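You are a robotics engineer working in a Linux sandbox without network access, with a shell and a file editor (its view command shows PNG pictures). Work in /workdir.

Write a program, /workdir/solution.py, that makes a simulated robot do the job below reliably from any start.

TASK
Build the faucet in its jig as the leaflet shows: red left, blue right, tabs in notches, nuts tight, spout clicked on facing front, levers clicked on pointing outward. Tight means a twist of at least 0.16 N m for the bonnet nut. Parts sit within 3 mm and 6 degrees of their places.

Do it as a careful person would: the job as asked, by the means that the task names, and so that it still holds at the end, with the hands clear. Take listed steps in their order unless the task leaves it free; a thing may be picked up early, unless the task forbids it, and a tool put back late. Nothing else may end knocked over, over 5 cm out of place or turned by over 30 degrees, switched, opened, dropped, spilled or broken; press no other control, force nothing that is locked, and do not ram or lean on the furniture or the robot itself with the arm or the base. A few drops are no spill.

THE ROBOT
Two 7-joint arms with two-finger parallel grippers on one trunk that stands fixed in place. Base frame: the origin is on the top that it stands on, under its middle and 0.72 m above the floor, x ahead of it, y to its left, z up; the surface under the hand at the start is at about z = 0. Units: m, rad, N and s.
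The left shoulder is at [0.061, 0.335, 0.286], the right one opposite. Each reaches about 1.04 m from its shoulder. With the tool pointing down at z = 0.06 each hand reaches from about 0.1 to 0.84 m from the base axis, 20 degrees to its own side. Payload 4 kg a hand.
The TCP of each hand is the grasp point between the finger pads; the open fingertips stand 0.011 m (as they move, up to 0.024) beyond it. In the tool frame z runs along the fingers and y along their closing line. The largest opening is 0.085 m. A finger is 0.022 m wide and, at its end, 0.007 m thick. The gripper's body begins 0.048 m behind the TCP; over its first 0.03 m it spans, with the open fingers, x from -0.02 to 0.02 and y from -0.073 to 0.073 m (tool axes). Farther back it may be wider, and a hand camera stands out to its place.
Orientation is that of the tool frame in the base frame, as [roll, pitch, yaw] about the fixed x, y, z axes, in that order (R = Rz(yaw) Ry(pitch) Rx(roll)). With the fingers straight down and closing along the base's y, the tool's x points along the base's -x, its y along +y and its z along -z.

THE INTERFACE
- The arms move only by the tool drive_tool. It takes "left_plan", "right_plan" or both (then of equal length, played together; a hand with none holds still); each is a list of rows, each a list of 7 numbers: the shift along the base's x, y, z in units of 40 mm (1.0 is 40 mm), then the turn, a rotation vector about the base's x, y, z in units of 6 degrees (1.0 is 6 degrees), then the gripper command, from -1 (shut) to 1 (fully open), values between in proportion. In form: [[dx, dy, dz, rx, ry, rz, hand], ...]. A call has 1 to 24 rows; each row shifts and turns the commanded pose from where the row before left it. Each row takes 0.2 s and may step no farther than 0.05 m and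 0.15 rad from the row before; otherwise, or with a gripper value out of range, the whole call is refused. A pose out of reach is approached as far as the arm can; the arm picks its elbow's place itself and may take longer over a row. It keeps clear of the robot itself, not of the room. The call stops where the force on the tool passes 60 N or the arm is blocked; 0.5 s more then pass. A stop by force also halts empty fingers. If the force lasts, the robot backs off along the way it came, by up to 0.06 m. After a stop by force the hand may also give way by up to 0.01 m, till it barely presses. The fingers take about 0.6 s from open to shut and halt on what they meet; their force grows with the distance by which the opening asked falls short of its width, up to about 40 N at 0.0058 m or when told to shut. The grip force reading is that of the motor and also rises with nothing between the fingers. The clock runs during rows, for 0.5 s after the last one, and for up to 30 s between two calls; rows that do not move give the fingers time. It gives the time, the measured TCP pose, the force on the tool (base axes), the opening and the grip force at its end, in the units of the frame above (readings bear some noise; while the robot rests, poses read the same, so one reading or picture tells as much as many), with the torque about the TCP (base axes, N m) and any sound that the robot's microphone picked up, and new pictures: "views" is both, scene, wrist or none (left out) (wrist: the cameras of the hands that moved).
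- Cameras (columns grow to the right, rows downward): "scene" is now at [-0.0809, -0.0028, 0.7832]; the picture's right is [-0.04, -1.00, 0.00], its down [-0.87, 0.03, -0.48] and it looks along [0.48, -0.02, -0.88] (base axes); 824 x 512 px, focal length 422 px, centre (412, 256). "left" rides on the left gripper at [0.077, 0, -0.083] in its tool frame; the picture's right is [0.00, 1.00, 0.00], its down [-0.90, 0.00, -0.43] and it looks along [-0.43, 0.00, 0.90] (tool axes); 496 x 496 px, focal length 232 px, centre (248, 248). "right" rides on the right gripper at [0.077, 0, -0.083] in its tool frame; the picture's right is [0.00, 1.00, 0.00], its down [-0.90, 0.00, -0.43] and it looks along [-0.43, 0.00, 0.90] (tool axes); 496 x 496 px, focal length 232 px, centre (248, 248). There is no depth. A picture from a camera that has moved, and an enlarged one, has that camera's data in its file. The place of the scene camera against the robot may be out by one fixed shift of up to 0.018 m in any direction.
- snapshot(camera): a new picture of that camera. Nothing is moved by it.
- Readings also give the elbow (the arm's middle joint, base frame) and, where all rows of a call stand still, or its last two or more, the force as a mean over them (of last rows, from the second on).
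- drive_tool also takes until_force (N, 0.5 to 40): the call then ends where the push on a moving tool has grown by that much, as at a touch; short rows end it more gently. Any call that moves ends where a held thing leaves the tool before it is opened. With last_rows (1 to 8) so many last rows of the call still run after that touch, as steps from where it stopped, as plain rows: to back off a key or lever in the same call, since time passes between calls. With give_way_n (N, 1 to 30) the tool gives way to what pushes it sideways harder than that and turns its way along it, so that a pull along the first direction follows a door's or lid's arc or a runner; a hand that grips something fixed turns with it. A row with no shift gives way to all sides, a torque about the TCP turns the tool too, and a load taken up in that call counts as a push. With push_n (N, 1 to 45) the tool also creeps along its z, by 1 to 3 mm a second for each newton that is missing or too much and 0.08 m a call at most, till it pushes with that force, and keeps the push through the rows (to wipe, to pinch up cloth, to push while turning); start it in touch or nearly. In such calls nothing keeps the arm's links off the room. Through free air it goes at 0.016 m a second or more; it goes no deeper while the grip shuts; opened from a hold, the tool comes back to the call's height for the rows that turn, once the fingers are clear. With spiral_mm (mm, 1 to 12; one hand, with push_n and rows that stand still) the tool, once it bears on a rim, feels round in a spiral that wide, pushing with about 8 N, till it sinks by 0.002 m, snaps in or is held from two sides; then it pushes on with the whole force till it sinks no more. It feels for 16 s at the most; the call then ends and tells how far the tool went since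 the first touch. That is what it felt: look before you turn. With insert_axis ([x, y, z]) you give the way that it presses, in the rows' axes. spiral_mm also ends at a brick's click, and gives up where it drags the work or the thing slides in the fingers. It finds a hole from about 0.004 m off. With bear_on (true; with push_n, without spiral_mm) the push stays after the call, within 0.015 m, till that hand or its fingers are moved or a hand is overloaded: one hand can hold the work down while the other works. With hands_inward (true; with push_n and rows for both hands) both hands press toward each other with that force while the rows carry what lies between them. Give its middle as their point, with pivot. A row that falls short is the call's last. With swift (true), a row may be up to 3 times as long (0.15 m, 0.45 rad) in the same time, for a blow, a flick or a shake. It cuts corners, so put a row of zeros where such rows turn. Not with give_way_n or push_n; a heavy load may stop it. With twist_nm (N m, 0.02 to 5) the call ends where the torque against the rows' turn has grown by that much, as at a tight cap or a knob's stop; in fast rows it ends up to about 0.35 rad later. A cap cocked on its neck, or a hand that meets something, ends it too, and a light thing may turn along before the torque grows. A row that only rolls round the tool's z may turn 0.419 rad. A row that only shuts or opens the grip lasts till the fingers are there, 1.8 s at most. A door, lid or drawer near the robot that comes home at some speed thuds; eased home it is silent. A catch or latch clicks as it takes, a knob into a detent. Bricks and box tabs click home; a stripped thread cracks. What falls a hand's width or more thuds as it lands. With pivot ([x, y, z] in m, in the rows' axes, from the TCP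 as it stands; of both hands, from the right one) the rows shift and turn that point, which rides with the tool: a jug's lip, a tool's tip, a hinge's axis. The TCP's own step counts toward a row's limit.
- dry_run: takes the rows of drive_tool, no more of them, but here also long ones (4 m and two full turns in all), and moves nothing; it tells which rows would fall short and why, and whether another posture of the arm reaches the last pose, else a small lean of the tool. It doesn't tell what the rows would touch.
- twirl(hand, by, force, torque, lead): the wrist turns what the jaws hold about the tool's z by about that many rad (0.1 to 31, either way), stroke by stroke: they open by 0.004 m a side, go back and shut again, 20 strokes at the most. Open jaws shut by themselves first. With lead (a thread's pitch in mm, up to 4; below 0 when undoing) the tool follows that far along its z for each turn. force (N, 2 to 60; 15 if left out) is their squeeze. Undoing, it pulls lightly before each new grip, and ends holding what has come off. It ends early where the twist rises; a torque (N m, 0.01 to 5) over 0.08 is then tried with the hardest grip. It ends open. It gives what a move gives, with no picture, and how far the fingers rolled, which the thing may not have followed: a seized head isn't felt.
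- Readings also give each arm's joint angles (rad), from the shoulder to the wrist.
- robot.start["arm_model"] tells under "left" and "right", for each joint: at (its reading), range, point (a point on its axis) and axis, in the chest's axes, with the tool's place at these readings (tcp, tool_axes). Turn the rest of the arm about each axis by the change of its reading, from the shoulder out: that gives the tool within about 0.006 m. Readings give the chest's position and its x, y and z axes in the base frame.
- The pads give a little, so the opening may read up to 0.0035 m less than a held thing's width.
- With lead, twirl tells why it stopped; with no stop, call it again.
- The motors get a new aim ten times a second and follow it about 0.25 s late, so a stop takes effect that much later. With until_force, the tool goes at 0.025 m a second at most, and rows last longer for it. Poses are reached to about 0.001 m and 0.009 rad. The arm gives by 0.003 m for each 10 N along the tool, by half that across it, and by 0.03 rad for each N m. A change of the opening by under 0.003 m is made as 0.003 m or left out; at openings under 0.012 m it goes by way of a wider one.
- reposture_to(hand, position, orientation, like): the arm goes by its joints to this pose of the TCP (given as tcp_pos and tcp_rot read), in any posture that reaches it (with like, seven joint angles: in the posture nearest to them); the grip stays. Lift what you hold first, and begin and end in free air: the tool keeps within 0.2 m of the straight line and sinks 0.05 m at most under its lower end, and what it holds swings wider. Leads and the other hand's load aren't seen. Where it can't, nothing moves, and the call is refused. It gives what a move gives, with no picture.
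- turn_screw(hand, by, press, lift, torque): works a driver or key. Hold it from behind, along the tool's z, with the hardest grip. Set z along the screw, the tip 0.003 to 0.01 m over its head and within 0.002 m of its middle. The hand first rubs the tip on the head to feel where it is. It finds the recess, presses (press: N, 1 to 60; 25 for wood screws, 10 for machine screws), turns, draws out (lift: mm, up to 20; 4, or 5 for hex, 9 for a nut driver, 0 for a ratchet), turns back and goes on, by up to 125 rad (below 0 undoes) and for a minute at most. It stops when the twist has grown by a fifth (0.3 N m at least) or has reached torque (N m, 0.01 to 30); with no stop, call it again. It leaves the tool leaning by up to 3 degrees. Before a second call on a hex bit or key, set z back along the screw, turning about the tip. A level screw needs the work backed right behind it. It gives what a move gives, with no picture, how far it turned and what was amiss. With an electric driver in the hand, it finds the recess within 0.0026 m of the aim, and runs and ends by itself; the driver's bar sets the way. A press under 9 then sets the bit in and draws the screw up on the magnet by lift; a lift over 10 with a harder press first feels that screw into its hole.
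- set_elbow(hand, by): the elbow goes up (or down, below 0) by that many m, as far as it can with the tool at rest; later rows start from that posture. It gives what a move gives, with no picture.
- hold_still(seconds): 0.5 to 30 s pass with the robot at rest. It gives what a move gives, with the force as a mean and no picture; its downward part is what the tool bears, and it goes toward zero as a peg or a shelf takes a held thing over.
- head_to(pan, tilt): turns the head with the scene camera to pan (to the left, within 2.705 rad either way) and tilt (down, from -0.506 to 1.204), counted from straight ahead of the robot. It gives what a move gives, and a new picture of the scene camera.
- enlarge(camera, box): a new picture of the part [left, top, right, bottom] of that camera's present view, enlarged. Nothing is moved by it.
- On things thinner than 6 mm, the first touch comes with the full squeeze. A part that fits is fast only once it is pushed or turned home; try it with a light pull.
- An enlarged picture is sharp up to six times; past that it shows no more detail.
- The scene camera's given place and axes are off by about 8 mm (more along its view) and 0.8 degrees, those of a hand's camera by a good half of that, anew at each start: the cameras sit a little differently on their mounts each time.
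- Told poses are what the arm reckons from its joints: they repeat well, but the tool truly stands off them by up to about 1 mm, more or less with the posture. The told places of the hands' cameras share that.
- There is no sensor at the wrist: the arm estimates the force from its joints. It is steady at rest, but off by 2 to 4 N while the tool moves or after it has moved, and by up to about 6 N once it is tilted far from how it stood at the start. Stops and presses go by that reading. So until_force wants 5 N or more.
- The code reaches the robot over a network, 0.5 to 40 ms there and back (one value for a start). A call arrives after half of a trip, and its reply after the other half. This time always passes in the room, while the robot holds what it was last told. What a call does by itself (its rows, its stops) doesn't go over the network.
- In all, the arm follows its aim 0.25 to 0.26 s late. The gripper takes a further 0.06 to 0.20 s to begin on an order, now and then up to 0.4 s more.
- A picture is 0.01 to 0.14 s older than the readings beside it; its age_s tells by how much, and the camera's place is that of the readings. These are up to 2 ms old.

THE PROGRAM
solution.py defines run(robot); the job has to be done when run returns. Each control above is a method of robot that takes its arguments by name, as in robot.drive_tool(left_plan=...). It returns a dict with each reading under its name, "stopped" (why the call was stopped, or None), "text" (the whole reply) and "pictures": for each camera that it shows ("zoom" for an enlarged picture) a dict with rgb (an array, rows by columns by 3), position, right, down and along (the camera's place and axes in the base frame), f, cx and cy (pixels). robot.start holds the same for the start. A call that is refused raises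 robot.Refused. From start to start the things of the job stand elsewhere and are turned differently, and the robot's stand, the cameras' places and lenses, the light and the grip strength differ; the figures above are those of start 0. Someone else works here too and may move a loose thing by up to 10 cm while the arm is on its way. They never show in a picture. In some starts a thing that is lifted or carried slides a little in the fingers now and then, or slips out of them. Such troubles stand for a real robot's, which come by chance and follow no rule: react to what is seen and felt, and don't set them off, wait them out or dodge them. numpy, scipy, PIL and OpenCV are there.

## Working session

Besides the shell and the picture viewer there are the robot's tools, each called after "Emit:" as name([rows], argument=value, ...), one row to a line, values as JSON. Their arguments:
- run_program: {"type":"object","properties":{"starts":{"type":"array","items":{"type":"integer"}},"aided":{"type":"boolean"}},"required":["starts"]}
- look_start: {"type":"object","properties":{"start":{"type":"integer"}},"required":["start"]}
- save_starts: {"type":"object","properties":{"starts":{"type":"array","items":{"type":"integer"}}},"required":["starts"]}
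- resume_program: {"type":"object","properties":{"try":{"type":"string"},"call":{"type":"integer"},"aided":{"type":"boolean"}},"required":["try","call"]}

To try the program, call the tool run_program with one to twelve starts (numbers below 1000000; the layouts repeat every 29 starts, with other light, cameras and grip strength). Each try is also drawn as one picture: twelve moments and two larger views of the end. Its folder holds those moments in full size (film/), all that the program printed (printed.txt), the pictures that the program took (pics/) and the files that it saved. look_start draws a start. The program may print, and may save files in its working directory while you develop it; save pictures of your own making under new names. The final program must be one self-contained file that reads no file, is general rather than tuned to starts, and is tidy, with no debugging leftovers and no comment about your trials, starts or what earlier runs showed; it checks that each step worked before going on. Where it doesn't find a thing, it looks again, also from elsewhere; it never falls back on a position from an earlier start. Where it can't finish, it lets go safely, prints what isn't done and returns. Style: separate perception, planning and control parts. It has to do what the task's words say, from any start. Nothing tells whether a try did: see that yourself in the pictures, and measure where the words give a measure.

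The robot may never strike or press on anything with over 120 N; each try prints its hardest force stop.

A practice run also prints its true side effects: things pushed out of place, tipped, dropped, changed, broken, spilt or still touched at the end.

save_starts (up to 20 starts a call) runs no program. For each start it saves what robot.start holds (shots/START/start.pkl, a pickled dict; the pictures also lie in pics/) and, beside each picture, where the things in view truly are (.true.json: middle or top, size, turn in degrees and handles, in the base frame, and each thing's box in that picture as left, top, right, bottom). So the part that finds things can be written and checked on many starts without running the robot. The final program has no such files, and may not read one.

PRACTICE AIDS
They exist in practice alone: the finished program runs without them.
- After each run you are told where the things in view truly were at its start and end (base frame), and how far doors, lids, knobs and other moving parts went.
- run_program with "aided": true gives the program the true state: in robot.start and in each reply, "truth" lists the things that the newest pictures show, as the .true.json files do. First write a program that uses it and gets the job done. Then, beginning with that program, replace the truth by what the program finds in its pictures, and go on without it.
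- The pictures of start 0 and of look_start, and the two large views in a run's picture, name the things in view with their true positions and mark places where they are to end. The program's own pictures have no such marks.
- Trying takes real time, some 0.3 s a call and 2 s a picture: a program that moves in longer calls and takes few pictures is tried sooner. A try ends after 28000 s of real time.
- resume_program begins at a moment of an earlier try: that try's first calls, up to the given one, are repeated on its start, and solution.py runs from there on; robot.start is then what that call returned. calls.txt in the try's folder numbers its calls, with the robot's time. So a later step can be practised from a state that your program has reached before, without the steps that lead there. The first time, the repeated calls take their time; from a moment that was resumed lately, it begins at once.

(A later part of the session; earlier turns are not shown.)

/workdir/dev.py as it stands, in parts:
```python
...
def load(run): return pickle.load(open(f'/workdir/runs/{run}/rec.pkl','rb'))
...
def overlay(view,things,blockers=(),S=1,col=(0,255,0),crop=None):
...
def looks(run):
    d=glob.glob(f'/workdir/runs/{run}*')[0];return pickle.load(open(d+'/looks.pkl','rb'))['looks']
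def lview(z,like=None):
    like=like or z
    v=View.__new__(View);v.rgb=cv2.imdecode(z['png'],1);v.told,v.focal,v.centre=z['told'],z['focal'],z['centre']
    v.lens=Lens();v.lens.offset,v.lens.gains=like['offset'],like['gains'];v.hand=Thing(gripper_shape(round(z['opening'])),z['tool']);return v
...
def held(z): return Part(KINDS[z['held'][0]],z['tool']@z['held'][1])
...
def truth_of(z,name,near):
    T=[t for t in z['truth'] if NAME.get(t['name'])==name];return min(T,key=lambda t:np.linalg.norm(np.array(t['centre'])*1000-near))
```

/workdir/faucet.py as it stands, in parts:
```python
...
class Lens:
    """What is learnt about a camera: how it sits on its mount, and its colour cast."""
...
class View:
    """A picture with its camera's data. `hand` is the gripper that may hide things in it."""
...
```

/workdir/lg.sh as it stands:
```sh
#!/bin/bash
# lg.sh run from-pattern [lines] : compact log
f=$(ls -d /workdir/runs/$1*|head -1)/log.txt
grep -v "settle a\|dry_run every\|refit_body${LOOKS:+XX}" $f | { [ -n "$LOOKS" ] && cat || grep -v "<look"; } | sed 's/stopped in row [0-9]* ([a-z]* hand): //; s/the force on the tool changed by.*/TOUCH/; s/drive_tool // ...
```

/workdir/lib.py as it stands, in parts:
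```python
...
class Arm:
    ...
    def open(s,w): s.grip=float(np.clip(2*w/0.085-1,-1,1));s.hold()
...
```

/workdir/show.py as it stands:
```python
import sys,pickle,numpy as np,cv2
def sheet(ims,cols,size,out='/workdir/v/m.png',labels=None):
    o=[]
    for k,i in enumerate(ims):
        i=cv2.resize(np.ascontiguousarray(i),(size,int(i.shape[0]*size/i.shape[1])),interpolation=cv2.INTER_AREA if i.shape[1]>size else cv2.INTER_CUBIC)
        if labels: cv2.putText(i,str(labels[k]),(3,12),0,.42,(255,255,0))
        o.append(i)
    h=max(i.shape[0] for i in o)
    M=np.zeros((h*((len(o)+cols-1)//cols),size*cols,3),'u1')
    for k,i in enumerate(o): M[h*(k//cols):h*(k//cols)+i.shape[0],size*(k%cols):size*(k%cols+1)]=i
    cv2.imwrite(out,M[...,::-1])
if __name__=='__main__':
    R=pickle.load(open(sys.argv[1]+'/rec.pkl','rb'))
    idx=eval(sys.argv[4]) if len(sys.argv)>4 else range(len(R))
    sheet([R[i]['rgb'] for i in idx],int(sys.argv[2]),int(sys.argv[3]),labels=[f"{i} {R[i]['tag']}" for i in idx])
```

```bash
cd /workdir; cat t/t_push.py; cat t/t_poses.py; ls t/cases; ls runs | tr '\n' ' '; for d in runs/02[4-9]* runs/030*; do n=$(grep -c "SLIP" $d/log.txt); h=$(grep -c "HOOK" $d/log.txt); [ "$h" = 0 ] && echo -n "${d#runs/}:$n "; done
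```

```text
from t_poses import *
N=['104_rod','108_rod','128_rod','122_nut','110_cartridge','112_cartridge','121_ring']
for n in N[int(sys.argv[1])::2]:
    z,pl,s=D['031_'+n];w=lworld(z);part=w.loose[-1];R=lreach(z,s)
    for k in range(3):
        t0=time.time();p=plan_push(w,R,part)
        print(n,apply(inverse(w.body.pose),part.middle),p and (R.state(p[0]),p[1]@w.body.pose[:3,:3]),'%.0fs'%(time.time()-t0),flush=True)
        if not p: break
        part.pose=shift(*p[1])@part.pose;tr,m=plan_step(w,R,part,PL[pl]);print('   ->',tr and desc(part,tr,m),flush=True)
        if tr: break
from dev import *
PL={p.name:p for p in leaflet_places(KINDS)}
D={**pickle.load(open('t/poses0.pkl','rb')),**pickle.load(open('t/poses1.pkl','rb'))}
def desc(part,tr,m): return f" {'M' if m else 'S'}{tr.cost:.0f}/w{tr.grasp.width:.1f}/t{angle_between((part.pose@tr.grasp.pose)[:3,2],-UP):.0f}>{angle_between((tr.goal@tr.grasp.pose)[:3,2],-UP):.0f}/l{lean(tr.goal):.0f}/g{(tr.opening-tr.grasp.width)/2:.0f},{(tr.release-tr.grasp.width)/2:.0f}"
if __name__=='__main__':
  for n in sorted(D)[int(sys.argv[1])::2]:
    z,pl,s=D[n];w=lworld(z);part=w.loose[-1];t0=time.time();tr,m=plan_step(w,lreach(z,s),part,PL[pl])
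    print(n,tr and desc(part,tr,m)+' turned %.0f'%PL[pl].error(w,tr.goal)[3],'%.0fs'%(time.time()-t0),flush=True)
031_101_bell.pkl
031_101_spout.pkl
031_103_spout.pkl
031_104_rod.pkl
031_104_spout.pkl
031_108_rod.pkl
031_108_spout.pkl
031_110_cartridge.pkl
031_110_spout.pkl
031_112_cartridge.pkl
031_116_ring.pkl
031_121_ring.pkl
031_122_nut.pkl
031_122_ring.pkl
031_122_rod.pkl
031_128_rod.pkl
031_128_spout.pkl
003_start1 004_start1 005_start1 006_start1 007_start1 008_start1 009_start1 010_start1 011_start1 012_start1 013_start1 014_start1 015_start1 016_start1 017_start1 018_start0 018_start10 018_start11 018_start13 018_start19 018_start24 018_start3 018_start7 019_start1 020_start1 020_start2 020_start4 021_start0 021_start10 021_start11 021_start2 021_start24 021_start3 021_start7 022_start0 022_start10 022_start11 022_start2 022_start24 022_start3 022_start7 023_start0 023_start15 023_start22 023_start24 023_start32 023_start36 023_start39 023_start48 024_start0 024_start3 025_start0 026_start13 026_start15 026_start18 026_start26 026_start29 026_start32 026_start36 026_start8 027_start15 027_start29 028_start18 029_start18 030_start15 030_start18 030_start29 030_start40 030_start49 030_start53 030_start57 030_start65 030_start68 030_start77 031_start101 031_start103 031_start104 031_start108 031_start110 031_start112 031_start114 031_start116 031_start121 031_start122 031_start125 031_start128 024_start0:0 024_start3:0 025_start0:0 026_start13:0 026_start15:0 026_start18:0 026_start26:0 026_start29:0 026_start32:0 026_start36:1 026_start8:1 027_start15:0 027_start29:0 028_start18:0 029_start18:0 030_start15:0 030_start18:2 030_start29:0 030_start40:0 030_start49:2 030_start53:1 030_start57:2 030_start65:0 030_start68:1 030_start77:0 
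```

```bash
cd /workdir; export OPENBLAS_NUM_THREADS=1 PYTHONPATH=$PYTHONPATH:/workdir:/workdir/t; (python t/t_push.py 0 > t/o0.txt 2>&1 &  python t/t_push.py 1 > t/o1.txt 2>&1; wait); cat t/o0.txt t/o1.txt; cat dev.py | cut -c1-220
```

```text
104_rod [-88.35  56.05  17.1 ] (array([533.07,  20.12,  37.2 ,   0.  ,  -0.  , 120.01]), array([16.52,  9.39,  0.01])) 24s
   ->  S14/w4.4/t5>5/l85/g7,7
128_rod [-66.17  55.76  16.94] (array([542.06,   6.67,  37.2 ,   0.  ,  -0.  , 180.03]), array([11.  , -0.07, -0.03])) 22s
   -> None
128_rod [-55.17  55.69  16.91] (array([529.23,  -7.31,  37.2 ,   0.  ,  -0.  , 165.03]), array([10.61, -2.92, -0.03])) 22s
   -> None
128_rod [-44.56  52.77  16.88] (array([514.43,   9.51,  37.2 ,   0.  ,  -0.  , 270.03]), array([43.  , -0.28, -0.11])) 18s
   -> None
110_cartridge [-11.44  76.01  22.1 ] (array([ 335.73,    8.25,   39.93,   12.  ,   -0.01, -270.06]), array([123.  ,  -0.1 ,  -0.14])) 2s
   ->  S11/w18.0/t15>15/l90/g3,7
121_ring [-26.99  15.83  65.72] (array([462.8 ,  31.88,  88.79,   0.  ,  -0.  , 225.14]), array([ 7.78, -7.78, -0.02])) 17s
   ->  S7/w23.2/t0>0/l0/g7,7
108_rod [-13.95  81.58  15.88] (array([478.4 , -29.99,  40.33,  -6.19,  23.19, 239.94]), array([ 30.03, -17.97,  -0.08])) 25s
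   -> None
108_rod [16.08 63.6  15.8 ] (array([347.7 , -17.3 ,  38.13,   3.09, -11.59, 104.94]), array([-26.19,  -6.58,   0.04])) 39s
   -> None
108_rod [-10.1   57.03  15.85] (array([478.73,  10.8 ,  37.2 ,   0.  ,  -0.  , 269.94]), array([130.98,  -2.05,  -0.24])) 5s
   ->  S11/w13.6/t6>6/l84/g7,7
122_nut [-244.78  131.37   19.58] (array([638.32, -89.71,  38.13,   5.98, -10.4 , 119.9 ]), array([-51.43, -28.9 ,   0.  ])) 29s
   ->  S3/w31.0/t10>10/l0/g7,7
112_cartridge [67.37 52.17 21.69] (array([400.44,   9.99,  37.87,   0.  ,  -0.  , 270.02]), array([19.  , -0.03,  0.  ])) 10s
   ->  S18/w18.0/t21>21/l90/g3,7
import sys,pickle,time;sys.path.insert(0,'/workdir')
from faucet import *
from show import sheet
np.set_printoptions(precision=2,suppress=True,linewidth=170)
def load(run): return pickle.load(open(f'/workdir/runs/{run}/rec.pkl','rb'))
def mkview(z,lens):
    hand=None
    if 'tp' in z:
        T=np.eye(4);T[:3,:3]=z['tR'];T[:3,3]=z['tp']*1000;hand=Thing(gripper_shape(round(z.get('opening',.085)*1000)),T)
    return View(z,lens,hand)
def overlay(view,things,blockers=(),S=1,col=(0,255,0),crop=None):
    im=cv2.resize(view.rgb,None,fx=S,fy=S,interpolation=cv2.INTER_CUBIC)
    for t in things:
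        o=Outline(t,view,[b for b in blockers if b is not t],count=int(500*S))
        for u in view.project(apply(t.pose,o.points)):
            cv2.circle(im,tuple(np.round(((u+.5)*S-.5)*16).astype(int)),8,col,-1,cv2.LINE_AA,4)
    if crop is not None:
        u=(view.project(crop[0])*S).astype(int);h=int(crop[1]/view.pixel_size(crop[0])*S)
        im=np.pad(im,((h,h),(h,h),(0,0)))[max(u[1],0):u[1]+2*h,max(u[0],0):u[0]+2*h]
    return im
KINDS=make_kinds()
NAME={'red valve cartridge':'red cartridge','blue valve cartridge':'blue cartridge','packing ring':'ring','bonnet nut':'nut','handle bell':'bell','spout collar':'collar','lift rod':'rod','gooseneck spout':'spout','red do
YAW0={'red cartridge':90,'blue cartridge':90,'spout':-90,'red lever':180}
def terr(name,thing,t):
    per={'nut':60,'cartridge':180,'lever':360,'spout':360}.get(name.split()[-1]);tilt=angle_between(thing.pose[:3,2],UP)
    yaw=wrap(heading(thing.pose[:3,0])-t['yaw']-YAW0.get(name,0),per) if per and t['tilt']<45 else 0
    return np.r_[thing.middle-np.array(t['centre'])*1000,tilt-t['tilt'],yaw]
def tpose(name,t):
    P=turn(z=t['yaw']+YAW0.get(name,0));return placed(P,np.array(t['centre'])*1000-apply(P,KINDS[name].shape.middle))
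def gains(views,board):
    c=[]
    for v in views:
        P=apply(board.pose,np.array(list(itertools.product(range(-300,301,20),range(-120,121,20),[12.]))));P=P[v.covers(P)]
        c.append(sample(v.rgb,v.project(P)[None])[0])
    c=np.concatenate(c).astype(float);m=np.median(c/c.mean(1,keepdims=True),0);return (1/m).astype('f4'),np.median(c,0)
import glob
def looks(run):
    d=glob.glob(f'/workdir/runs/{run}*')[0];return pickle.load(open(d+'/looks.pkl','rb'))['looks']
def lview(z,like=None):
    like=like or z
    v=View.__new__(View);v.rgb=cv2.imdecode(z['png'],1);v.told,v.focal,v.centre=z['told'],z['focal'],z['centre']
    v.lens=Lens();v.lens.offset,v.lens.gains=like['offset'],like['gains'];v.hand=Thing(gripper_shape(round(z['opening'])),z['tool']);return v
def lworld(z):
    w=World();w.put_board(z['board']);w.body.pose=z['body']
    w.loose=[Part(KINDS[n],p) for n,p in z['loose']];w.mounted=[Part(KINDS[n],p) for n,p in z['mounted']];return w
def held(z): return Part(KINDS[z['held'][0]],z['tool']@z['held'][1])
def lreach(z,s=1): return Reach(pickle.load(open(f'/workdir/shots/{s%29}/start.pkl','rb')),z['hand'])
def truth_of(z,name,near):
    T=[t for t in z['truth'] if NAME.get(t['name'])==name];return min(T,key=lambda t:np.linalg.norm(np.array(t['centre'])*1000-near))
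```

```bash
cd /workdir; for d in runs/030* runs/031*; do awk -v d=${d#runs/} '/^ *[0-9]+ +fill /{p=$3" "$4} /<fit_in_hand/{ if ($4<0.36) print d,p,$0}' $d/log.txt; done | sed 's/  */ /g; s/=====*//' | cut -c1-170
```

```text
031_start101 spout  988 <fit_in_hand 2 0.22 change [ 3.4 0.1 -6.7] [-0.5 -0. -0.3] ERR[ 6.8 -1. -8.8 -10.5 0.7] (1.0s)
031_start101 spout  990 <fit_in_hand 2 0.23 change [-1. -0. 2.5] [-0.4 -2. -0.1] ERR[ 6.6 -0.6 -10.3 -9. 1. ] (1.2s)
031_start101 spout  992 <fit_in_hand 2 0.23 change [-0.4 0.6 0.1] [-0.8 -0.6 -0. ] ERR[ 6.5 -0.5 -10.5 -8.2 1.6] (1.2s)
031_start101 spout  999 <fit_in_hand 2 0.28 change [-2.4 1.5 0.5] [-0.7 -0.3 1.1] ERR[ 5. 0.2 -9.7 -11.8 0.9] (1.2s)
031_start101 spout  1001 <fit_in_hand 2 0.24 change [-1.6 1. 0.5] [-0.5 -0.6 0.8] ERR[ 4.3 0.2 -9.9 -10.8 0.6] (1.2s)
031_start101 spout  1003 <fit_in_hand 2 0.28 change [ 0.2 -0.5 -0.4] [-0. 0.2 -0.7] ERR[ 4. 0.2 -9.2 -11.2 1.2] (1.2s)
031_start101 spout  1011 <fit_in_hand 2 0.24 change [-1.4 0.7 -1.1] [-0.1 0.5 0.5] ERR[ 3.3 0.1 -7.8 -13.1 0.9] (1.2s)
031_start101 spout  1013 <fit_in_hand 2 0.22 change [-2.3 -0.1 2.1] [ 0.6 -1.3 0.4] ERR[ 2.3 -0.1 -7.9 -13.3 0.3] (1.2s)
031_start101 spout  1015 <fit_in_hand 2 0.27 change [-0.2 0.1 0.3] [-0.1 -0.1 -0.4] ERR[ 1.9 -0.3 -7.9 -13.2 0.7] (1.2s)
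031_start101 spout  1100 <fit_in_hand 2 0.11 change [ 23.4 -0.3 -53.8] [-0.1 40.6 -0.4] ERR[-7.9 -0.7 -1.6 28.6 -0.9] (1.3s)
031_start101 spout  1102 <fit_in_hand 2 0.12 change [ 22.6 0.3 -52.5] [-0.3 40.2 0.2] ERR[-6.3 -0.7 -1.5 28.3 -1.4] (1.4s)
031_start101 spout  1104 <fit_in_hand 2 0.13 change [ 24.3 1.1 -59.4] [-0. 42.4 0.9] ERR[-9.7 -0.6 1. 30.4 -2.1] (1.4s)
031_start101 spout  1108 <fit_in_hand 2 0.1 change [ 0.5 -2.7 -3. ] [ 1.7 1.4 -1.4] ERR[ -0. -1.2 -11.3 -9.6 -1.3] (1.4s)
031_start101 spout  1110 <fit_in_hand 2 0.1 change [ 2.6 -0.3 -2.7] [0.7 1.8 0.5] ERR[ -0.3 -1.1 -11.3 -10.5 -2.1] (1.3s)
031_start101 spout  1112 <fit_in_hand 2 0.09 change [ 21.6 0.4 -50. ] [-0.3 35.9 0.2] ERR[-7.8 -1.1 0.1 23.6 -1.4] (1.2s)
031_start101 spout  1118 <fit_in_hand 2 0.11 change [ 1.7 -0.7 -1.5] [ 0.5 1.7 -0.2] ERR[ 0. -0.7 -10.9 -10.5 -0.5] (1.3s)
031_start101 spout  1120 <fit_in_hand 2 0.07 change [ 2.4 -1.6 -3.6] [ 0.9 2.9 -0.8] ERR[ -0.6 -0.7 -10.3 -9.2 -0.3] (1.4s)
031_start101 spout  1122 <fit_in_hand 2 0.11 change [ 1.4 -0.8 -0.9] [ 0.8 1. -0.1] ERR[ 0. -0.8 -11.2 -11.1 -0.8] (1.5s)
031_start101 spout  1131 <fit_in_hand 2 0.09 change [ 1.7 -0. -2.3] [0.4 1.4 0.4] ERR[-0.9 -0.6 -9.8 -8.6 -1.7] (1.6s)
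031_start101 spout  1133 <fit_in_hand 2 0.1 change [ 1.6 -2.7 -2.9] [ 1.3 2.7 -1.8] ERR[ -0.5 -0.6 -11.1 -6.7 -0.6] (1.4s)
031_start101 spout  1135 <fit_in_hand 2 0.11 change [ 1.1 -1.8 -2.3] [ 1.1 1.6 -0.8] ERR[ -0.6 -0.6 -10.5 -8.1 -1.3] (1.3s)
031_start101 spout  1144 <fit_in_hand 2 0.12 change [ 0.7 -2.8 -2.7] [ 1.4 2.3 -2. ] ERR[-1.5 -0.4 -9.8 -5.9 1.2] (1.3s)
031_start101 spout  1146 <fit_in_hand 2 0.12 change [-0.3 -2.2 -1.6] [ 1.1 0.7 -1.4] ERR[-1.7 -0.4 -9.5 -7.2 0.9] (1.4s)
031_start101 spout  1148 <fit_in_hand 2 0.11 change [ 8. -0. -27.5] [-0. 9. -0.1] ERR[-14.7 -0.5 5.6 -0.2 0.6] (1.3s)
031_start101 spout  1159 <fit_in_hand 2 0.12 change [ -0. 1.7 -15.3] [-12.2 -3.6 -13. ] ERR[-30.9 -3.4 4.2 -9.9 19.8] (1.3s)
031_start101 spout  1161 <fit_in_hand 2 0.15 change [ 5.1 -0.2 -25.5] [-11.7 3. -13.2] ERR[-33.5 -3.4 9.2 -10.3 19.6] (1.5s)
031_start101 spout  1163 <fit_in_hand 2 0.13 change [ 0.5 1.5 -15.5] [-12.2 -2.3 -12.8] ERR[-29.8 -3.4 4.3 -12. 19.7] (1.4s)
031_start101 spout  1214 <fit_in_hand 2 0.26 change [ -2.1 0.4 -13.7] [-2.7 0.7 1.6] ERR[-9.7 -0.8 -2.7 -7. -3. ] (1.2s)
031_start101 spout  1216 <fit_in_hand 2 0.3 change [-0.1 -0.2 0. ] [0.1 0.1 0. ] ERR[-10. -0.7 -2.7 -7. -2.9] (1.4s)
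031_start101 spout  1223 <fit_in_hand 2 0.2 change [ 0.8 1.9 -0.8] [-0.7 -0.8 -1.7] ERR[-10.2 -1.1 -2.5 -7.1 -1.7] (1.3s)
031_start101 spout  1225 <fit_in_hand 2 0.27 change [ 0.1 0.5 -0.8] [-0.1 -0.3 -0.3] ERR[-10.4 -0.2 -2.1 -6.7 -1.6] (1.3s)
031_start101 spout  1227 <fit_in_hand 2 0.22 change [0.3 0.3 0.2] [ 0. 0.4 -0.1] ERR[-10.6 -0.4 -2.1 -6.7 -1.5] (1.3s)
031_start101 spout  1236 <fit_in_hand 2 0.17 change [-1.5 2. 0.1] [-2.1 0.2 -0.5] ERR[-12.6 -0.8 -5.9 -6.6 -2.2] (1.3s)
031_start101 spout  1238 <fit_in_hand 2 0.22 change [-0.6 0. -1. ] [-0.5 -0.4 0.3] ERR[-12.8 -0.8 -5.8 -6.7 -2.8] (1.4s)
031_start101 spout  1240 <fit_in_hand 2 0.21 change [0.8 0.4 0.4] [-0.3 0.4 -0.3] ERR[-12.5 -0.7 -5.7 -6.2 -2.9] (1.3s)
031_start108 spout  770 <fit_in_hand 2 0.14 change [ 0. -1. -3.3] [-3.7 2.9 -5.7] ERR[-2.8 -1.4 -5.6 -4.8 0.6] (1.2s)
031_start108 spout  772 <fit_in_hand 2 0.14 change [-2.6 3.7 -0.1] [-2. -2. 1.2] ERR[ 0.4 -0.7 -3.1 -5. -5.8] (1.2s)
031_start108 spout  774 <fit_in_hand 2 0.16 change [-1.4 0.7 -0.1] [ 0.3 -0.9 0.6] ERR[ 1.7 -1. -5.7 -7.3 -6.8] (1.1s)
031_start108 spout  778 <fit_in_hand 2 0.19 change [-2.2 1.8 1.9] [-0.8 -1.4 0.7] ERR[ 2.1 -0.5 -5.6 -6.3 -6.1] (1.4s)
031_start108 spout  780 <fit_in_hand 2 0.22 change [ 0.2 1.2 -1.2] [-1.3 1. -0.2] ERR[ 1.6 -0.2 -4.4 -5.9 -5.2] (1.4s)
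031_start108 spout  782 <fit_in_hand 2 0.27 change [ 0.5 3.5 -0.4] [-3.1 0.2 0.3] ERR[-0.1 0. -2.6 -3.3 -3.4] (1.3s)
031_start108 spout  789 <fit_in_hand 2 0.21 change [ 1.6 -0.9 -1.9] [-0.9 2.8 -1.9] ERR[-1.7 -0.4 -1.1 -5. -1.2] (1.3s)
031_start108 spout  800 <fit_in_hand 2 0.14 change [-0.2 -0.7 -2.1] [1.3 0.5 0.3] ERR[ -1.8 0.6 2.1 -11.3 1. ] (1.0s)
031_start108 spout  802 <fit_in_hand 2 0.12 change [-1.7 -0.5 0.9] [ 0.5 -0.9 -0.1] ERR[ -0.8 0.7 1.5 -10.9 2. ] (1.0s)
031_start108 spout  804 <fit_in_hand 2 0.14 change [ 1. -1. -8.1] [14. 1. 11.9] ERR[ 5.7 -2.5 5.5 -11.2 -16.2] (1.0s)
031_start112 spout  501 <fit_in_hand 2 0.27 change [ -0.5 -0. -11.9] [ 0.5 -5.4 -0.5] ERR[-5. -2. -3.2 -2.5 -1.6] (1.0s)
031_start112 spout  503 <fit_in_hand 2 0.29 change [ 3.6 -3.1 3. ] [ 5.2 2.1 -0.9] ERR[-6.5 -1.3 0.1 -4. 3. ] (1.1s)
031_start114 spout  675 <fit_in_hand 2 0.26 change [ 1.7 -0. -17.7] [-3.7 1.4 3.3] ERR[-10.2 -1. 3.1 -7.5 -4.3] 
031_start114 spout  677 <fit_in_hand 2 0.27 change [ 0. -0.6 0.6] [0.2 0.5 0.5] ERR[-11.3 -0.9 3.1 -6.9 -4.4] (1.2s)
031_start114 spout  679 <fit_in_hand 2 0.27 change [0.3 0. 0.2] [ 0. 0.4 -0.1] ERR[-11.5 -0.9 3.2 -6.6 -4.3] (1.1s)
031_start114 spout  686 <fit_in_hand 2 0.25 change [-9.4 -2.1 -5.7] [ 1.1 -16.8 1.4] ERR[-5.4 -0.6 -2.1 6.9 -2. ] (1.2s)
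031_start114 spout  688 <fit_in_hand 2 0.29 change [-0.2 -0.3 1.1] [0.3 0.2 0.1] ERR[-5. -0.5 -2.7 6.7 -1.8] (1.1s)
031_start121 spout  639 <fit_in_hand 2 0.11 change [ 0.6 -1.2 -2.8] [ 0.8 1.6 -0.6] ERR[ 2.6 -0.7 -10.5 -8. -3.6] (1.2s)
031_start121 spout  641 <fit_in_hand 2 0.15 change [ 10.2 0.2 -28.9] [-1. 12.8 -0.4] ERR[-11.1 -0.8 -0.6 2.9 -2.4] (1.2s)
031_start121 spout  643 <fit_in_hand 2 0.15 change [ 1.3 -1.2 -4. ] [ 1. 1.8 -0.4] ERR[ 1.8 -0.6 -9.3 -7.8 -3.8] (1.1s)
031_start121 spout  650 <fit_in_hand 2 0.1 change [ 1.4 1.4 -2.4] [-0.4 1.4 1.1] ERR[ 2.4 -0.3 -9.2 -8.2 -3.7] (1.1s)
031_start121 spout  652 <fit_in_hand 2 0.13 change [ 7.5 -1.9 -18.2] [ 0.4 10.5 -1.6] ERR[-3.7 -0.5 -6.8 0.8 -2.4] (1.2s)
031_start121 spout  654 <fit_in_hand 2 0.1 change [ 6. -2.9 -16.7] [ 0.3 10. -2.6] ERR[-2.8 -0.6 -7.1 0.4 -1.7] (1.2s)
031_start121 spout  661 <fit_in_hand 2 0.11 change [ 5.4 -2.4 -15.5] [ 0.4 9.5 -2.1] ERR[-1.6 -1.3 -7.3 -0.1 -2. ] (1.3s)
031_start121 spout  663 <fit_in_hand 2 0.12 change [ 7.8 -1.4 -19.2] [-0. 11.4 -1.4] ERR[-3.6 -1.3 -6.6 1.7 -2.3] (1.3s)
031_start121 spout  665 <fit_in_hand 2 0.12 change [ 4.7 -2.1 -13.9] [ 0.3 8.7 -1.8] ERR[-0.8 -1.4 -7.5 -0.9 -2.2] (1.2s)
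031_start121 spout  674 <fit_in_hand 2 0.17 change [ 5.6 0. -22.4] [-1.3 12.8 -0.8] ERR[-4.8 -1.2 -1. 3.9 -2. ] (1.1s)
031_start121 spout  676 <fit_in_hand 2 0.27 change [-0.7 0.9 2.8] [-0.3 -1.2 0.8] ERR[-3.3 -1.3 -1.4 2.8 -2.3] (1.3s)
031_start121 spout  678 <fit_in_hand 2 0.27 change [-0.3 0.3 0.4] [-0.8 -0. -0.2] ERR[-3.4 -1.3 -1.2 2.8 -1.6] 
031_start121 right lever 836 <fit_in_hand 1 0.12 change [20.1 0.2 6.6] [ 0.4 42. 0.2] ERR[ 13.8 5.4 -29.5 37.6 -5.6] 
031_start121 right lever 837 <fit_in_hand 1 0.09 change [22. 0.3 6.3] [-0.2 41.5 0.6] ERR[ 16.5 7.2 -30.4 37.1 -5.6] 
031_start121 right lever 838 <fit_in_hand 1 0.12 change [22.3 -0. 6.5] [ 0.3 42.1 -0.1] ERR[ 16.7 7.2 -30.8 37.7 -5.3] 
031_start128 spout  839 <fit_in_hand 2 0.26 change [-0.2 1.4 -3.1] [ 0.3 -2.2 -1.5] ERR[-0.7 -0.8 -8.1 -5.7 0.8] (1.1s)
031_start128 spout  841 <fit_in_hand 2 0.26 change [-0.6 -0.5 -1.6] [ 0.3 -0.6 0.5] ERR[-1.5 -1. -7. -5.3 0.7] (1.2s)
031_start128 spout  843 <fit_in_hand 2 0.24 change [ -0.9 -1.6 -14.9] [ 1.1 -4.5 0.8] ERR[-8.3 -1. 2.5 -0.7 1. ] (1.1s)
031_start128 spout  850 <fit_in_hand 2 0.26 change [ -2.3 2.1 -11.5] [ -1.1 -10.7 -1.7] ERR[-14.6 0.7 2. 8.8 9.6] (1.3s)
031_start128 spout  852 <fit_in_hand 2 0.33 change [0.8 0.7 0.6] [-0.4 0.2 -0.6] ERR[-13.9 0.8 0.8 8.7 9.6] (1.2s)
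031_start128 spout  859 <fit_in_hand 2 0.19 change [ 2.7 0.2 -25.5] [16.8 0.6 -7.5] ERR[-52.8 -1. 11.2 -10. 28.3] (1.1s)
031_start128 spout  861 <fit_in_hand 2 0.24 change [-0.1 0. -0.4] [ 0. -0.2 -0.2] ERR[-53. -0.9 11.2 -10.1 28.4] 
031_start128 spout  863 <fit_in_hand 2 0.26 change [ 0.4 -0.3 0.3] [-0.3 0.9 0.4] ERR[-53.3 -0.8 11.4 -9.3 27.9] 
031_start128 spout  874 <fit_in_hand 2 0.3 change [ 0.1 2.9 -14.4] [ -1.3 -28.1 -2. ] ERR[-31.1 3.5 13.6 20.1 24. ] (1.1s)
031_start128 spout  876 <fit_in_hand 2 0.31 change [0.6 1.6 0.2] [-0.2 -0.4 -1.3] ERR[-30.5 3.4 12.9 20.5 24.3] (1.3s)
031_start128 spout  887 <fit_in_hand 2 0.29 change [-0.7 0.4 -0. ] [-0.6 0.5 -0.1] ERR[-29.1 2.4 9.6 18.3 20.9] (1.3s)
031_start128 spout  898 <fit_in_hand 2 0.09 change [-1.2 -0.3 -0.6] [ 0.4 -0.8 0.3] ERR[-30. 1.1 9.7 22. 22. ] (1.6s)
031_start128 spout  900 <fit_in_hand 2 0.11 change [0.1 0.1 0.6] [-0.3 1.5 -0.1] ERR[-31.6 1.3 10.5 19.9 21.5] (1.6s)
031_start128 spout  902 <fit_in_hand 2 0.1 change [ 1.3 2. -0.4] [-0.2 0.6 -1.9] ERR[-31.7 1.4 10.4 20.9 22.1] (1.5s)
031_start128 spout  982 <fit_in_hand 2 0.21 change [ 1.3 1.7 -1.1] [-0.6 0.4 -1.4] ERR[-2.5 0.3 -7.1 -5.9 -1.7] (1.3s)
031_start128 spout  984 <fit_in_hand 2 0.25 change [ -2.7 -2. -11.8] [-1.3 1.1 3.2] ERR[-11.1 0.3 -0.2 -5.8 -4.8] (1.5s)
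031_start128 spout  986 <fit_in_hand 2 0.3 change [-0.9 -0.3 0.7] [-0.4 0.2 0.7] ERR[-10.8 0.3 -1.1 -5.5 -5.6] (1.4s)
031_start128 spout  1004 <fit_in_hand 2 0.24 change [-0.9 -1.3 -0.7] [-0.4 -0.1 1.4] ERR[-28.8 -1.8 5.5 -11.7 5.9] (1.2s)
031_start128 spout  1006 <fit_in_hand 2 0.2 change [ 0.3 0.4 -0.1] [-0.5 0.4 -0. ] ERR[-28.9 -1.9 5.7 -11.8 5.6] (1.2s)
031_start128 spout  1008 <fit_in_hand 2 0.23 change [ 1.6 -2.3 -21.7] [ 0.4 -16.8 1.7] ERR[-24.6 -0.8 16. 3.3 4. ] (1.1s)
031_start128 spout  1019 <fit_in_hand 2 0.13 change [-0.6 -1.1 0.1] [ 0.4 -0.1 0.9] ERR[-30.8 -2.2 12.1 -13.8 7.1] (1.1s)
031_start128 spout  1021 <fit_in_hand 2 0.12 change [-0.7 -1.2 -0.1] [ 0. -0.6 1.1] ERR[-31.2 -2.1 12.1 -13.6 6.7] (1.2s)
031_start128 spout  1023 <fit_in_hand 2 0.17 change [-0.9 -1.9 -1.3] [-0.3 -0.8 1.5] ERR[-31.8 -1.8 12.4 -13.3 6.2] (1.1s)
031_start128 spout  1033 <fit_in_hand 2 0.07 change [-1.9 -2.7 -1.6] [-0.2 -1.3 2. ] ERR[-39.2 -1.4 18. -30.2 16.1] (1.1s)
031_start128 spout  1035 <fit_in_hand 2 0.04 change [-0.3 -2. 1.7] [0.4 0.7 1.4] ERR[-38.6 -1.3 18.5 -30.9 17.2] (1.2s)
031_start128 spout  1037 <fit_in_hand 2 0.05 change [-0.1 -2.5 2.9] [0.2 1.6 1.8] ERR[-38.3 -1.2 18.6 -30.2 17. ] (1.1s)
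```

```bash
cd /workdir; LOOKS=1 ./lg.sh "031*start122" "fill left nut" 130 | grep -v "<locate\|refit_body\|dry_run" | cut -c1-150 | head -70
```

```text
 866 fill left nut ==================== t 1221.9 cpu 416.44 wait 1081.61
 866 inspect
 869 <look 339 [644.3 27.4 184.1 -0.1 0. 269.9] 
 872 <look 340 [596.8 -69. 183.8 -0.1 0.1 179.9] 
 873 <plan_step mounts True cost 1.87 w 31 lean 0.1 open 45 45 [692.7 28.2 38.9 0. 0. 126.5] [469.8 61.6 107.8 0.1 0.1 149.8] 
 873 take
 874 grip 45.1
 877 <look 341 [692.7 29.4 84.2 -0.1 -0.1 126.9] 
 877 <quality 0.75 [692.7 28.4 11.7 0.2 36.5] ERR[-0.2 -0.6 -0.3 0.2 -0.5] 
 879 . {'until_force': 9} t 1247.2 [692.7 28.2 38.5] F [0.1 1.5 2.8] w 45.1 None 
 880 grip 0.0
 882 SETBACK take the fingers did not close on the part
 882 make_safe
 882 inspect
 886 <look 342 [597. 29.4 184.5 0.1 -0.1 120.3] 
 888 <look 343 [692.6 173.6 184.8 0. -0. 120.3] 
 888 make_safe
 888 survey
 891 <look 344 [643. 48.9 305.4 0.2 0.1 270.2] 
 894 <look 345 [558.5 46.6 309.8 0.2 -0. 270.1] 
 896 <look 346 [464.6 46.9 310.3 0.1 0. 270.2] 
 898 <look 347 [373.6 47.3 310.6 0.1 0. 270.1] 
 900 <look 348 [279.2 47. 310.2 0.2 0. 270.1] 
 902 <look 349 [189.2 47.1 310.1 0.2 0. 270.1] 
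 902 spot_parts
 902 <spot_parts ['nut'] (1.3s)
 902 spot_parts
 902 <spot_parts [] 
 902 inspect
 905 <look 350 [599.1 -15.1 184.7 0.2 0.1 270.2] 
 907 <look 351 [694.8 129. 185.2 0.1 0.2 270.1] 
 908 <plan_step mounts True cost 1.28 w 31 lean 0.1 open 45 45 [694.6 81.1 38.4 -0. -0. 149.8] [469.8 61.6 107.8 0.1 0.1 149.8] 
 908 take
 909 grip 45.1
 912 <look 352 [694.7 81.2 83.9 0.2 -0. 150.2] 
 912 <quality 0.77 [694.6 81.2 11.3 0.2 59.7] ERR[-0.4 -0.8 -0.7 0.2 -0.3] 
 913 . {'until_force': 9} t 1294.9 [694.1 81. 37.7] F [1.3 2.3 2.8] w 45.1 None 
 914 grip 30.8
 914 <take opening 30.8 of 31 
 916 carry
 916 HOOK DROP after 199.79 [[695. 81. 68.]
 [695. 81. 163.]
 [470. 61. 163.]]
 920 SLIP at [469.9 61.6 162.7 0.2 -0. 150.2] in ['carry', 'travel', 'go', 'check']
 920 SETBACK carry the part slipped out of the fingers
 920 make_safe
 920 survey
 924 <look 353 [643.3 49. 304.8 -0. 0.2 270.1] 
 927 <look 354 [558.8 47.1 309.8 -0. 0.1 270.1] 
 929 <look 355 [464.7 46.9 310.2 0. -0. 270.1] 
 931 <look 356 [374.3 47.4 309.7 -0. 0.1 270.1] 
 933 <look 357 [279.3 47.3 309.9 0. -0. 270. ] 
 935 <look 358 [189. 47.6 310.3 -0. 0.1 270. ] 
 935 spot_parts
 935 <spot_parts ['nut'] (1.3s)
 935 spot_parts
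 935 <spot_parts [] 
 935 inspect
 938 <look 359 [567. 58.1 185.1 -0. 0.2 270.1] 
 940 <look 360 [614.9 -37.9 185.6 0. -0.2 210.1] 
 941 <plan_step mounts True cost 1.7 w 31 lean 0.1 open 37 45 [614.9 58.5 38.9 -0. 0. 77.3] [469.8 61.6 107.8 0.1 0.1 149.8] 
 941 take
 942 grip 36.7
 945 <look 361 [614.6 59.1 83.4 0. 0. 77.4] 
 945 <quality 0.75 [615. 58.1 11.7 0.3 47.5] ERR[0. -0.9 -0.3 0.3 -0.5] 
 947 . {'until_force': 9} t 1341.3 [614.8 58.7 39.1] F [0.9 0.3 2.8] w 36.7 None 
 948 grip 30.8
 948 <take opening 30.8 of 31 
 950 carry
 953 <look 362 [468.7 62.5 162.6 0.1 -0.1 149.8] 
```

```bash
cd /workdir; cat t/t_inhand.py; for s in 101 108 112 114 121 128; do echo == $s; LOOKS=1 ./lg.sh "031*start$s" "fill spout" 900 | sed '/fill left lever/,$d' | grep -B1 "<plan_step\|<fit_in_hand" | grep -v "^--\|<locate" | awk '/<look/{l=$3;next} /plan_step/{print; n=0; next} /fit_in_hand/{ if (n++<1) print "   look",l,$0}' | cut -c1-170; done
```

```text
from dev import *
import collections
for run in sys.argv[1:]:
    L=looks(run)
    for i,z in enumerate(L):
        if 'look_in_hand' in z['tag'] and z['truth']:
            p=held(z);v=lview(z);n=p.kind.name;e0=terr(n,p,truth_of(z,n,p.middle));s=fit_in_hand(p,[v],z['opening']);e=terr(n,p,truth_of(z,n,p.middle))
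            bad=np.abs(e[:2]).max()>2 or abs(e[2])>3 or abs(e[3])>3
            if bad or s<0.3 or np.abs(e0-e).max()>3: print(run,i,n,round(s,2),'before',e0,'after',e,'BAD'*bool(bad))
== 101
 826 <plan_step mounts True cost 0.37 w 20.8 lean 0.05 open 34.8 34.8 [459.6 -58.6 104.4 -0. 0. 180. ] [420.4 61.3 178. 0. 0. 90.4] 
 882 <plan_step mounts True cost 15.65 w 20.8 lean 0.05 open 34.8 34.8 [380.1 322.7 24.1 43.4 27.9 302. ] [434.5 62.4 178.3 -0.2 40.1 180.2] 
 897 <plan_step mounts False cost 19.6 w 20.8 lean 91.65 open 34.8 34.8 [374. 332.3 28.9 11.3 12.3 134.3] [228. -113.7 42.4 0.7 -16.7 -0.7] (3.1s)
   look 229  913 <fit_in_hand 2 0.48 change [-0.8 4.8 0.6] [-0.2 -0.2 -4.2] ERR[4. -0.4 -0.9 0.5 0. ] (1.0s)
 926 <plan_step mounts True cost 11.3 w 20.8 lean 0.05 open 34.8 34.8 [213.8 -112.9 37.5 -0.6 -51.1 179.4] [434.5 62.4 178.3 -0.2 40.1 180.2] 
 944 <plan_step mounts False cost 20.77 w 20.8 lean 91.02 open 34.8 34.8 [225.8 -113.5 40.1 3.2 -15.7 11.8] [448.6 240.3 27.9 -13.4 8.8 236.8] (3.4s)
   look 236  962 <fit_in_hand 2 0.46 change [-0.9 5.3 0.7] [-2. -0.3 -4.1] ERR[-1.9 -2.5 0.1 0.3 0. ] (1.0s)
 973 <plan_step mounts True cost 13.62 w 20.8 lean 0.05 open 34.8 34.8 [457.4 252.3 24.8 -42.7 28.2 56.3] [434.5 62.4 178.3 -0.2 40.1 180.2] 
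   look 240  988 <fit_in_hand 2 0.22 change [3.4 0.1 -6.7] [-0.5 -0. -0.3] ERR[6.8 -1. -8.8 -10.5 0.7] (1.0s)
1054 <plan_step mounts False cost 22.43 w 20.8 lean 100.35 open 26.8 34.8 [160.5 70. 58.2 24.4 -2.2 225. ] [244.9 -117.7 70.8 15.7 -18.8 180. ] (3.7s)
   look 262 1069 <fit_in_hand 2 0.5 change [0.7 0.1 -1. ] [0.2 -0.7 0.2] ERR[-2.4 -1.2 0.5 0.9 0. ] (1.3s)
1083 <plan_step mounts True cost 13.04 w 20.8 lean 0.06 open 34.8 34.8 [265.7 -112.9 38. -6.1 50.5 6.1] [405.7 62. 178.3 0.4 -39.9 0.5] 
   look 266 1100 <fit_in_hand 2 0.11 change [23.4 -0.3 -53.8] [-0.1 40.6 -0.4] ERR[-7.9 -0.7 -1.6 28.6 -0.9] (1.3s)
1198 <plan_step mounts True cost 13.87 w 20.8 lean 0.06 open 34.8 34.8 [290.8 -128.6 39.1 -10.9 39.6 196.5] [403. 62. 175.6 0.5 -49.9 180.5] 
   look 295 1214 <fit_in_hand 2 0.26 change [-2.1 0.4 -13.7] [-2.7 0.7 1.6] ERR[-9.7 -0.8 -2.7 -7. -3. ] (1.2s)
== 108
 653 <plan_step mounts True cost 0.36 w 20.8 lean 0.12 open 34.8 34.8 [459.3 -58.1 104.4 -0. 0. 179.8] [420.1 61.5 177.7 0.1 0.1 90.8] 
 690 <plan_step mounts False cost 21.31 w 20.8 lean 91.67 open 34.8 34.8 [479.5 -34.5 42.5 13. 6.7 200.6] [440.2 198.8 30.7 -6.7 13. 290.6] (3.0s)
   look 175  707 <fit_in_hand 2 0.57 change [0.6 3.9 -0.6] [0.5 -0.7 -3.3] ERR[0.4 -2.2 0.3 0.8 0. ] (1.1s)
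 721 <plan_step mounts True cost 14.92 w 20.8 lean 0.12 open 26.8 26.8 [440.3 213.4 31.5 -44.9 13.8 119. ] [436.7 71.5 172. -30.7 51.6 210.9] 
 755 <plan_step mounts True cost 8.19 w 20.8 lean 0.12 open 34.8 34.8 [379.8 179.4 28. -44.6 36.5 65.1] [408.9 58.4 174.8 11. -38.4 15.8] 
   look 188  770 <fit_in_hand 2 0.14 change [0. -1. -3.3] [-3.7 2.9 -5.7] ERR[-2.8 -1.4 -5.6 -4.8 0.6] (1.2s)
== 112
 429 <plan_step mounts True cost 0.37 w 20.8 lean 0.15 open 34.8 34.8 [460.2 -57.9 104. 0. -0. 180. ] [421.2 62.1 178. 0.1 -0. 90.5] 
 464 <plan_step mounts False cost 16.66 w 20.8 lean 92.93 open 29.8 34.8 [536.3 -14.2 40.4 6.9 0.6 159.5] [526.2 197.5 29.2 -0.6 6.9 249.5] (2.5s)
   look 119  478 <fit_in_hand 2 0.51 change [0.5 -4.5 0.1] [-0.1 0.3 3.6] ERR[-0.4 -1.5 0.4 0.7 0. ] 
 489 <plan_step mounts True cost 9.81 w 20.8 lean 0.15 open 34.8 34.8 [531.4 211.6 29.6 -38.8 26.3 254. ] [406.6 58.1 173.9 13.4 -48.2 195.4] 
   look 123  501 <fit_in_hand 2 0.27 change [-0.5 -0. -11.9] [0.5 -5.4 -0.5] ERR[-5. -2. -3.2 -2.5 -1.6] (1.0s)
== 114
 599 <plan_step mounts True cost 0.37 w 20.8 lean 0.09 open 34.8 34.8 [459.7 -58.9 104.2 -0.2 0.1 180. ] [420.9 61.2 178.1 0.1 0. 90.5] 
 631 <plan_step mounts False cost 20.75 w 20.8 lean 90.56 open 34.8 34.8 [598.7 108.7 41.8 -29. 5.1 76.8] [523.4 191.7 30.9 29. -5.1 256.8] (3.7s)
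   look 140  647 <fit_in_hand 2 0.43 change [0.8 -0.3 -0.4] [-0.4 -0.4 -0. ] ERR[-0.6 -1.3 0.8 -0.1 0. ] (1.0s)
 662 <plan_step mounts True cost 13.59 w 20.8 lean 0.09 open 34.8 34.8 [528.8 216.2 27.3 -40.1 9.9 257.2] [403.8 61.1 175.6 0.4 -50. 180.4] 
   look 144  675 <fit_in_hand 2 0.26 change [1.7 -0. -17.7] [-3.7 1.4 3.3] ERR[-10.2 -1. 3.1 -7.5 -4.3] 
 704 <plan_step mounts True cost 0.58 w 20.8 lean 0.09 open 34.8 34.8 [425.9 67.6 179.7 -4.5 3.6 85.3] [420.8 60.4 178.1 0.1 0. 90.5] 
   look 154  717 <fit_in_hand 2 0.54 change [-1.3 -0. -0.7] [-0.2 -0.1 0. ] ERR[0.4 -0.4 -1.1 0.2 0.3] (1.2s)
== 121
 567 <plan_step mounts True cost 0.37 w 20.8 lean 0.13 open 34.8 34.8 [460.5 -57.2 103.2 -0. -0. 180.1] [421.9 62.4 177.5 0.1 0.1 90.5] 
 624 <plan_step mounts True cost 20.73 w 20.8 lean 0.13 open 34.8 34.8 [221. 37.7 47.1 10.9 48.2 -17.3] [404.8 62.5 175.1 0.6 -49.9 0.6] 
   look 163  639 <fit_in_hand 2 0.11 change [0.6 -1.2 -2.8] [0.8 1.6 -0.6] ERR[2.6 -0.7 -10.5 -8. -3.6] (1.2s)
== 128
 772 <plan_step mounts True cost 0.37 w 20.8 lean 0.21 open 34.8 34.8 [459.9 -57.3 104.5 -0. 0. 180.1] [421.9 61.5 177.8 0.2 0.1 90.4] 
 825 <plan_step mounts True cost 14.19 w 20.8 lean 0.22 open 34.8 34.8 [355. 322.3 26.9 41.2 -4.7 84.2] [403.3 62.1 175.4 0.1 -49.9 179.9] 
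   look 207  839 <fit_in_hand 2 0.26 change [-0.2 1.4 -3.1] [0.3 -2.2 -1.5] ERR[-0.7 -0.8 -8.1 -5.7 0.8] (1.1s)
 940 <plan_step mounts False cost 17.99 w 20.8 lean 90.71 open 29.8 34.8 [276.1 -135.4 39.3 0.3 1.1 213.4] [510.2 173.1 28.1 0.3 1.1 213.4] (3.4s)
   look 232  957 <fit_in_hand 2 0.44 change [1.4 -5.7 -0.4] [-0.2 0.4 4.4] ERR[-0.5 -0.4 0.7 0.2 0. ] (1.3s)
 969 <plan_step mounts True cost 11.84 w 20.8 lean 0.22 open 34.8 34.8 [518.7 180.5 28.2 -26.6 36.7 212.9] [407.5 62.1 171.9 0.1 -49.9 179.9] 
   look 236  982 <fit_in_hand 2 0.21 change [1.3 1.7 -1.1] [-0.6 0.4 -1.4] ERR[-2.5 0.3 -7.1 -5.9 -1.7] (1.3s)
```

```bash
cd /workdir; export OPENBLAS_NUM_THREADS=1 PYTHONPATH=$PYTHONPATH:/workdir:/workdir/t; cat > t/spih.py <<'E'
from dev import *
C=[(101,240),(101,266),(101,295),(108,188),(112,123),(114,144),(121,163),(128,207),(128,236),(101,229),(108,175),(114,154)]
if __name__=='__main__':
    out={}
    for s in sorted({c[0] for c in C}):
        D=pickle.load(open(f'runs/031_start{s}/looks.pkl','rb'))
        for c in C:
            if c[0]==s: out[c]=(D['looks'][c[1]],[h for h in D['head'] if h[0]==c[1]][0])
    pickle.dump(out,open('t/spih.pkl','wb'))
O=pickle.load(open('t/spih.pkl','rb'))
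def case(c):
    z,h=O[c];v=lview(z)
    u=View.__new__(View);u.rgb=cv2.imdecode(h[1],1);u.told,u.focal,u.centre=h[2:5];u.lens=Lens();u.lens.offset=h[5];u.hand=v.hand
    return z,held(z),[v,u]
E
python t/spih.py; cat show.py; cat > t/x.py <<'E'
from spih import *
ims=[]
for c in [C[0],C[1],C[5],C[6]]:
    z,p,V=case(c);print(c,[v.rgb.shape for v in V],truth_of(z,'spout',p.middle),p.middle)
    ims+=[overlay(v,[p]) for v in V]
sheet(ims)
E
python t/x.py
```

```text
import sys,pickle,numpy as np,cv2
def sheet(ims,cols,size,out='/workdir/v/m.png',labels=None):
    o=[]
    for k,i in enumerate(ims):
        i=cv2.resize(np.ascontiguousarray(i),(size,int(i.shape[0]*size/i.shape[1])),interpolation=cv2.INTER_AREA if i.shape[1]>size else cv2.INTER_CUBIC)
        if labels: cv2.putText(i,str(labels[k]),(3,12),0,.42,(255,255,0))
        o.append(i)
    h=max(i.shape[0] for i in o)
    M=np.zeros((h*((len(o)+cols-1)//cols),size*cols,3),'u1')
    for k,i in enumerate(o): M[h*(k//cols):h*(k//cols)+i.shape[0],size*(k%cols):size*(k%cols+1)]=i
    cv2.imwrite(out,M[...,::-1])
if __name__=='__main__':
    R=pickle.load(open(sys.argv[1]+'/rec.pkl','rb'))
    idx=eval(sys.argv[4]) if len(sys.argv)>4 else range(len(R))
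    sheet([R[i]['rgb'] for i in idx],int(sys.argv[2]),int(sys.argv[3]),labels=[f"{i} {R[i]['tag']}" for i in idx])
(101, 240) [(496, 496, 3), (512, 824, 3)] {'name': 'gooseneck spout', 'centre': [0.42, 0.108, 0.197], 'size': [0.024, 0.117, 0.141], 'yaw': 180.0, 'tilt': 11, 'foot_top_z': [0.116, 0.277]} [420.34 106.83 185.37]
(101, 266) [(496, 496, 3), (512, 824, 3)] {'name': 'gooseneck spout', 'centre': [0.419, 0.109, 0.195], 'size': [0.024, 0.117, 0.141], 'yaw': -178.0, 'tilt': 12, 'foot_top_z': [0.114, 0.276]} [419.25 108.41 183.79]
(114, 144) [(496, 496, 3), (512, 824, 3)] {'name': 'gooseneck spout', 'centre': [0.42, 0.106, 0.195], 'size': [0.024, 0.117, 0.141], 'yaw': -180.0, 'tilt': 9, 'foot_top_z': [0.117, 0.274]} [420.02 105.37 185.21]
(121, 163) [(496, 496, 3), (512, 824, 3)] {'name': 'gooseneck spout', 'centre': [0.418, 0.109, 0.196], 'size': [0.024, 0.117, 0.141], 'yaw': -176.0, 'tilt': 10, 'foot_top_z': [0.116, 0.275]} [421.08 108.39 184.97]Traceback (most recent call last):
  File "/workdir/t/x.py", line 6, in <module>
    sheet(ims)
    ~~~~~^^^^^
TypeError: sheet() missing 2 required positional arguments: 'cols' and 'size'
```

```bash
cd /workdir; export OPENBLAS_NUM_THREADS=1 PYTHONPATH=$PYTHONPATH:/workdir:/workdir/t; sed -i 's/sheet(ims)/sheet([i if i.shape[1]<600 else i[:,156:668] for i in ims],4,400)/' t/x.py; python t/x.py >/dev/null
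```

```text
(no output)
```

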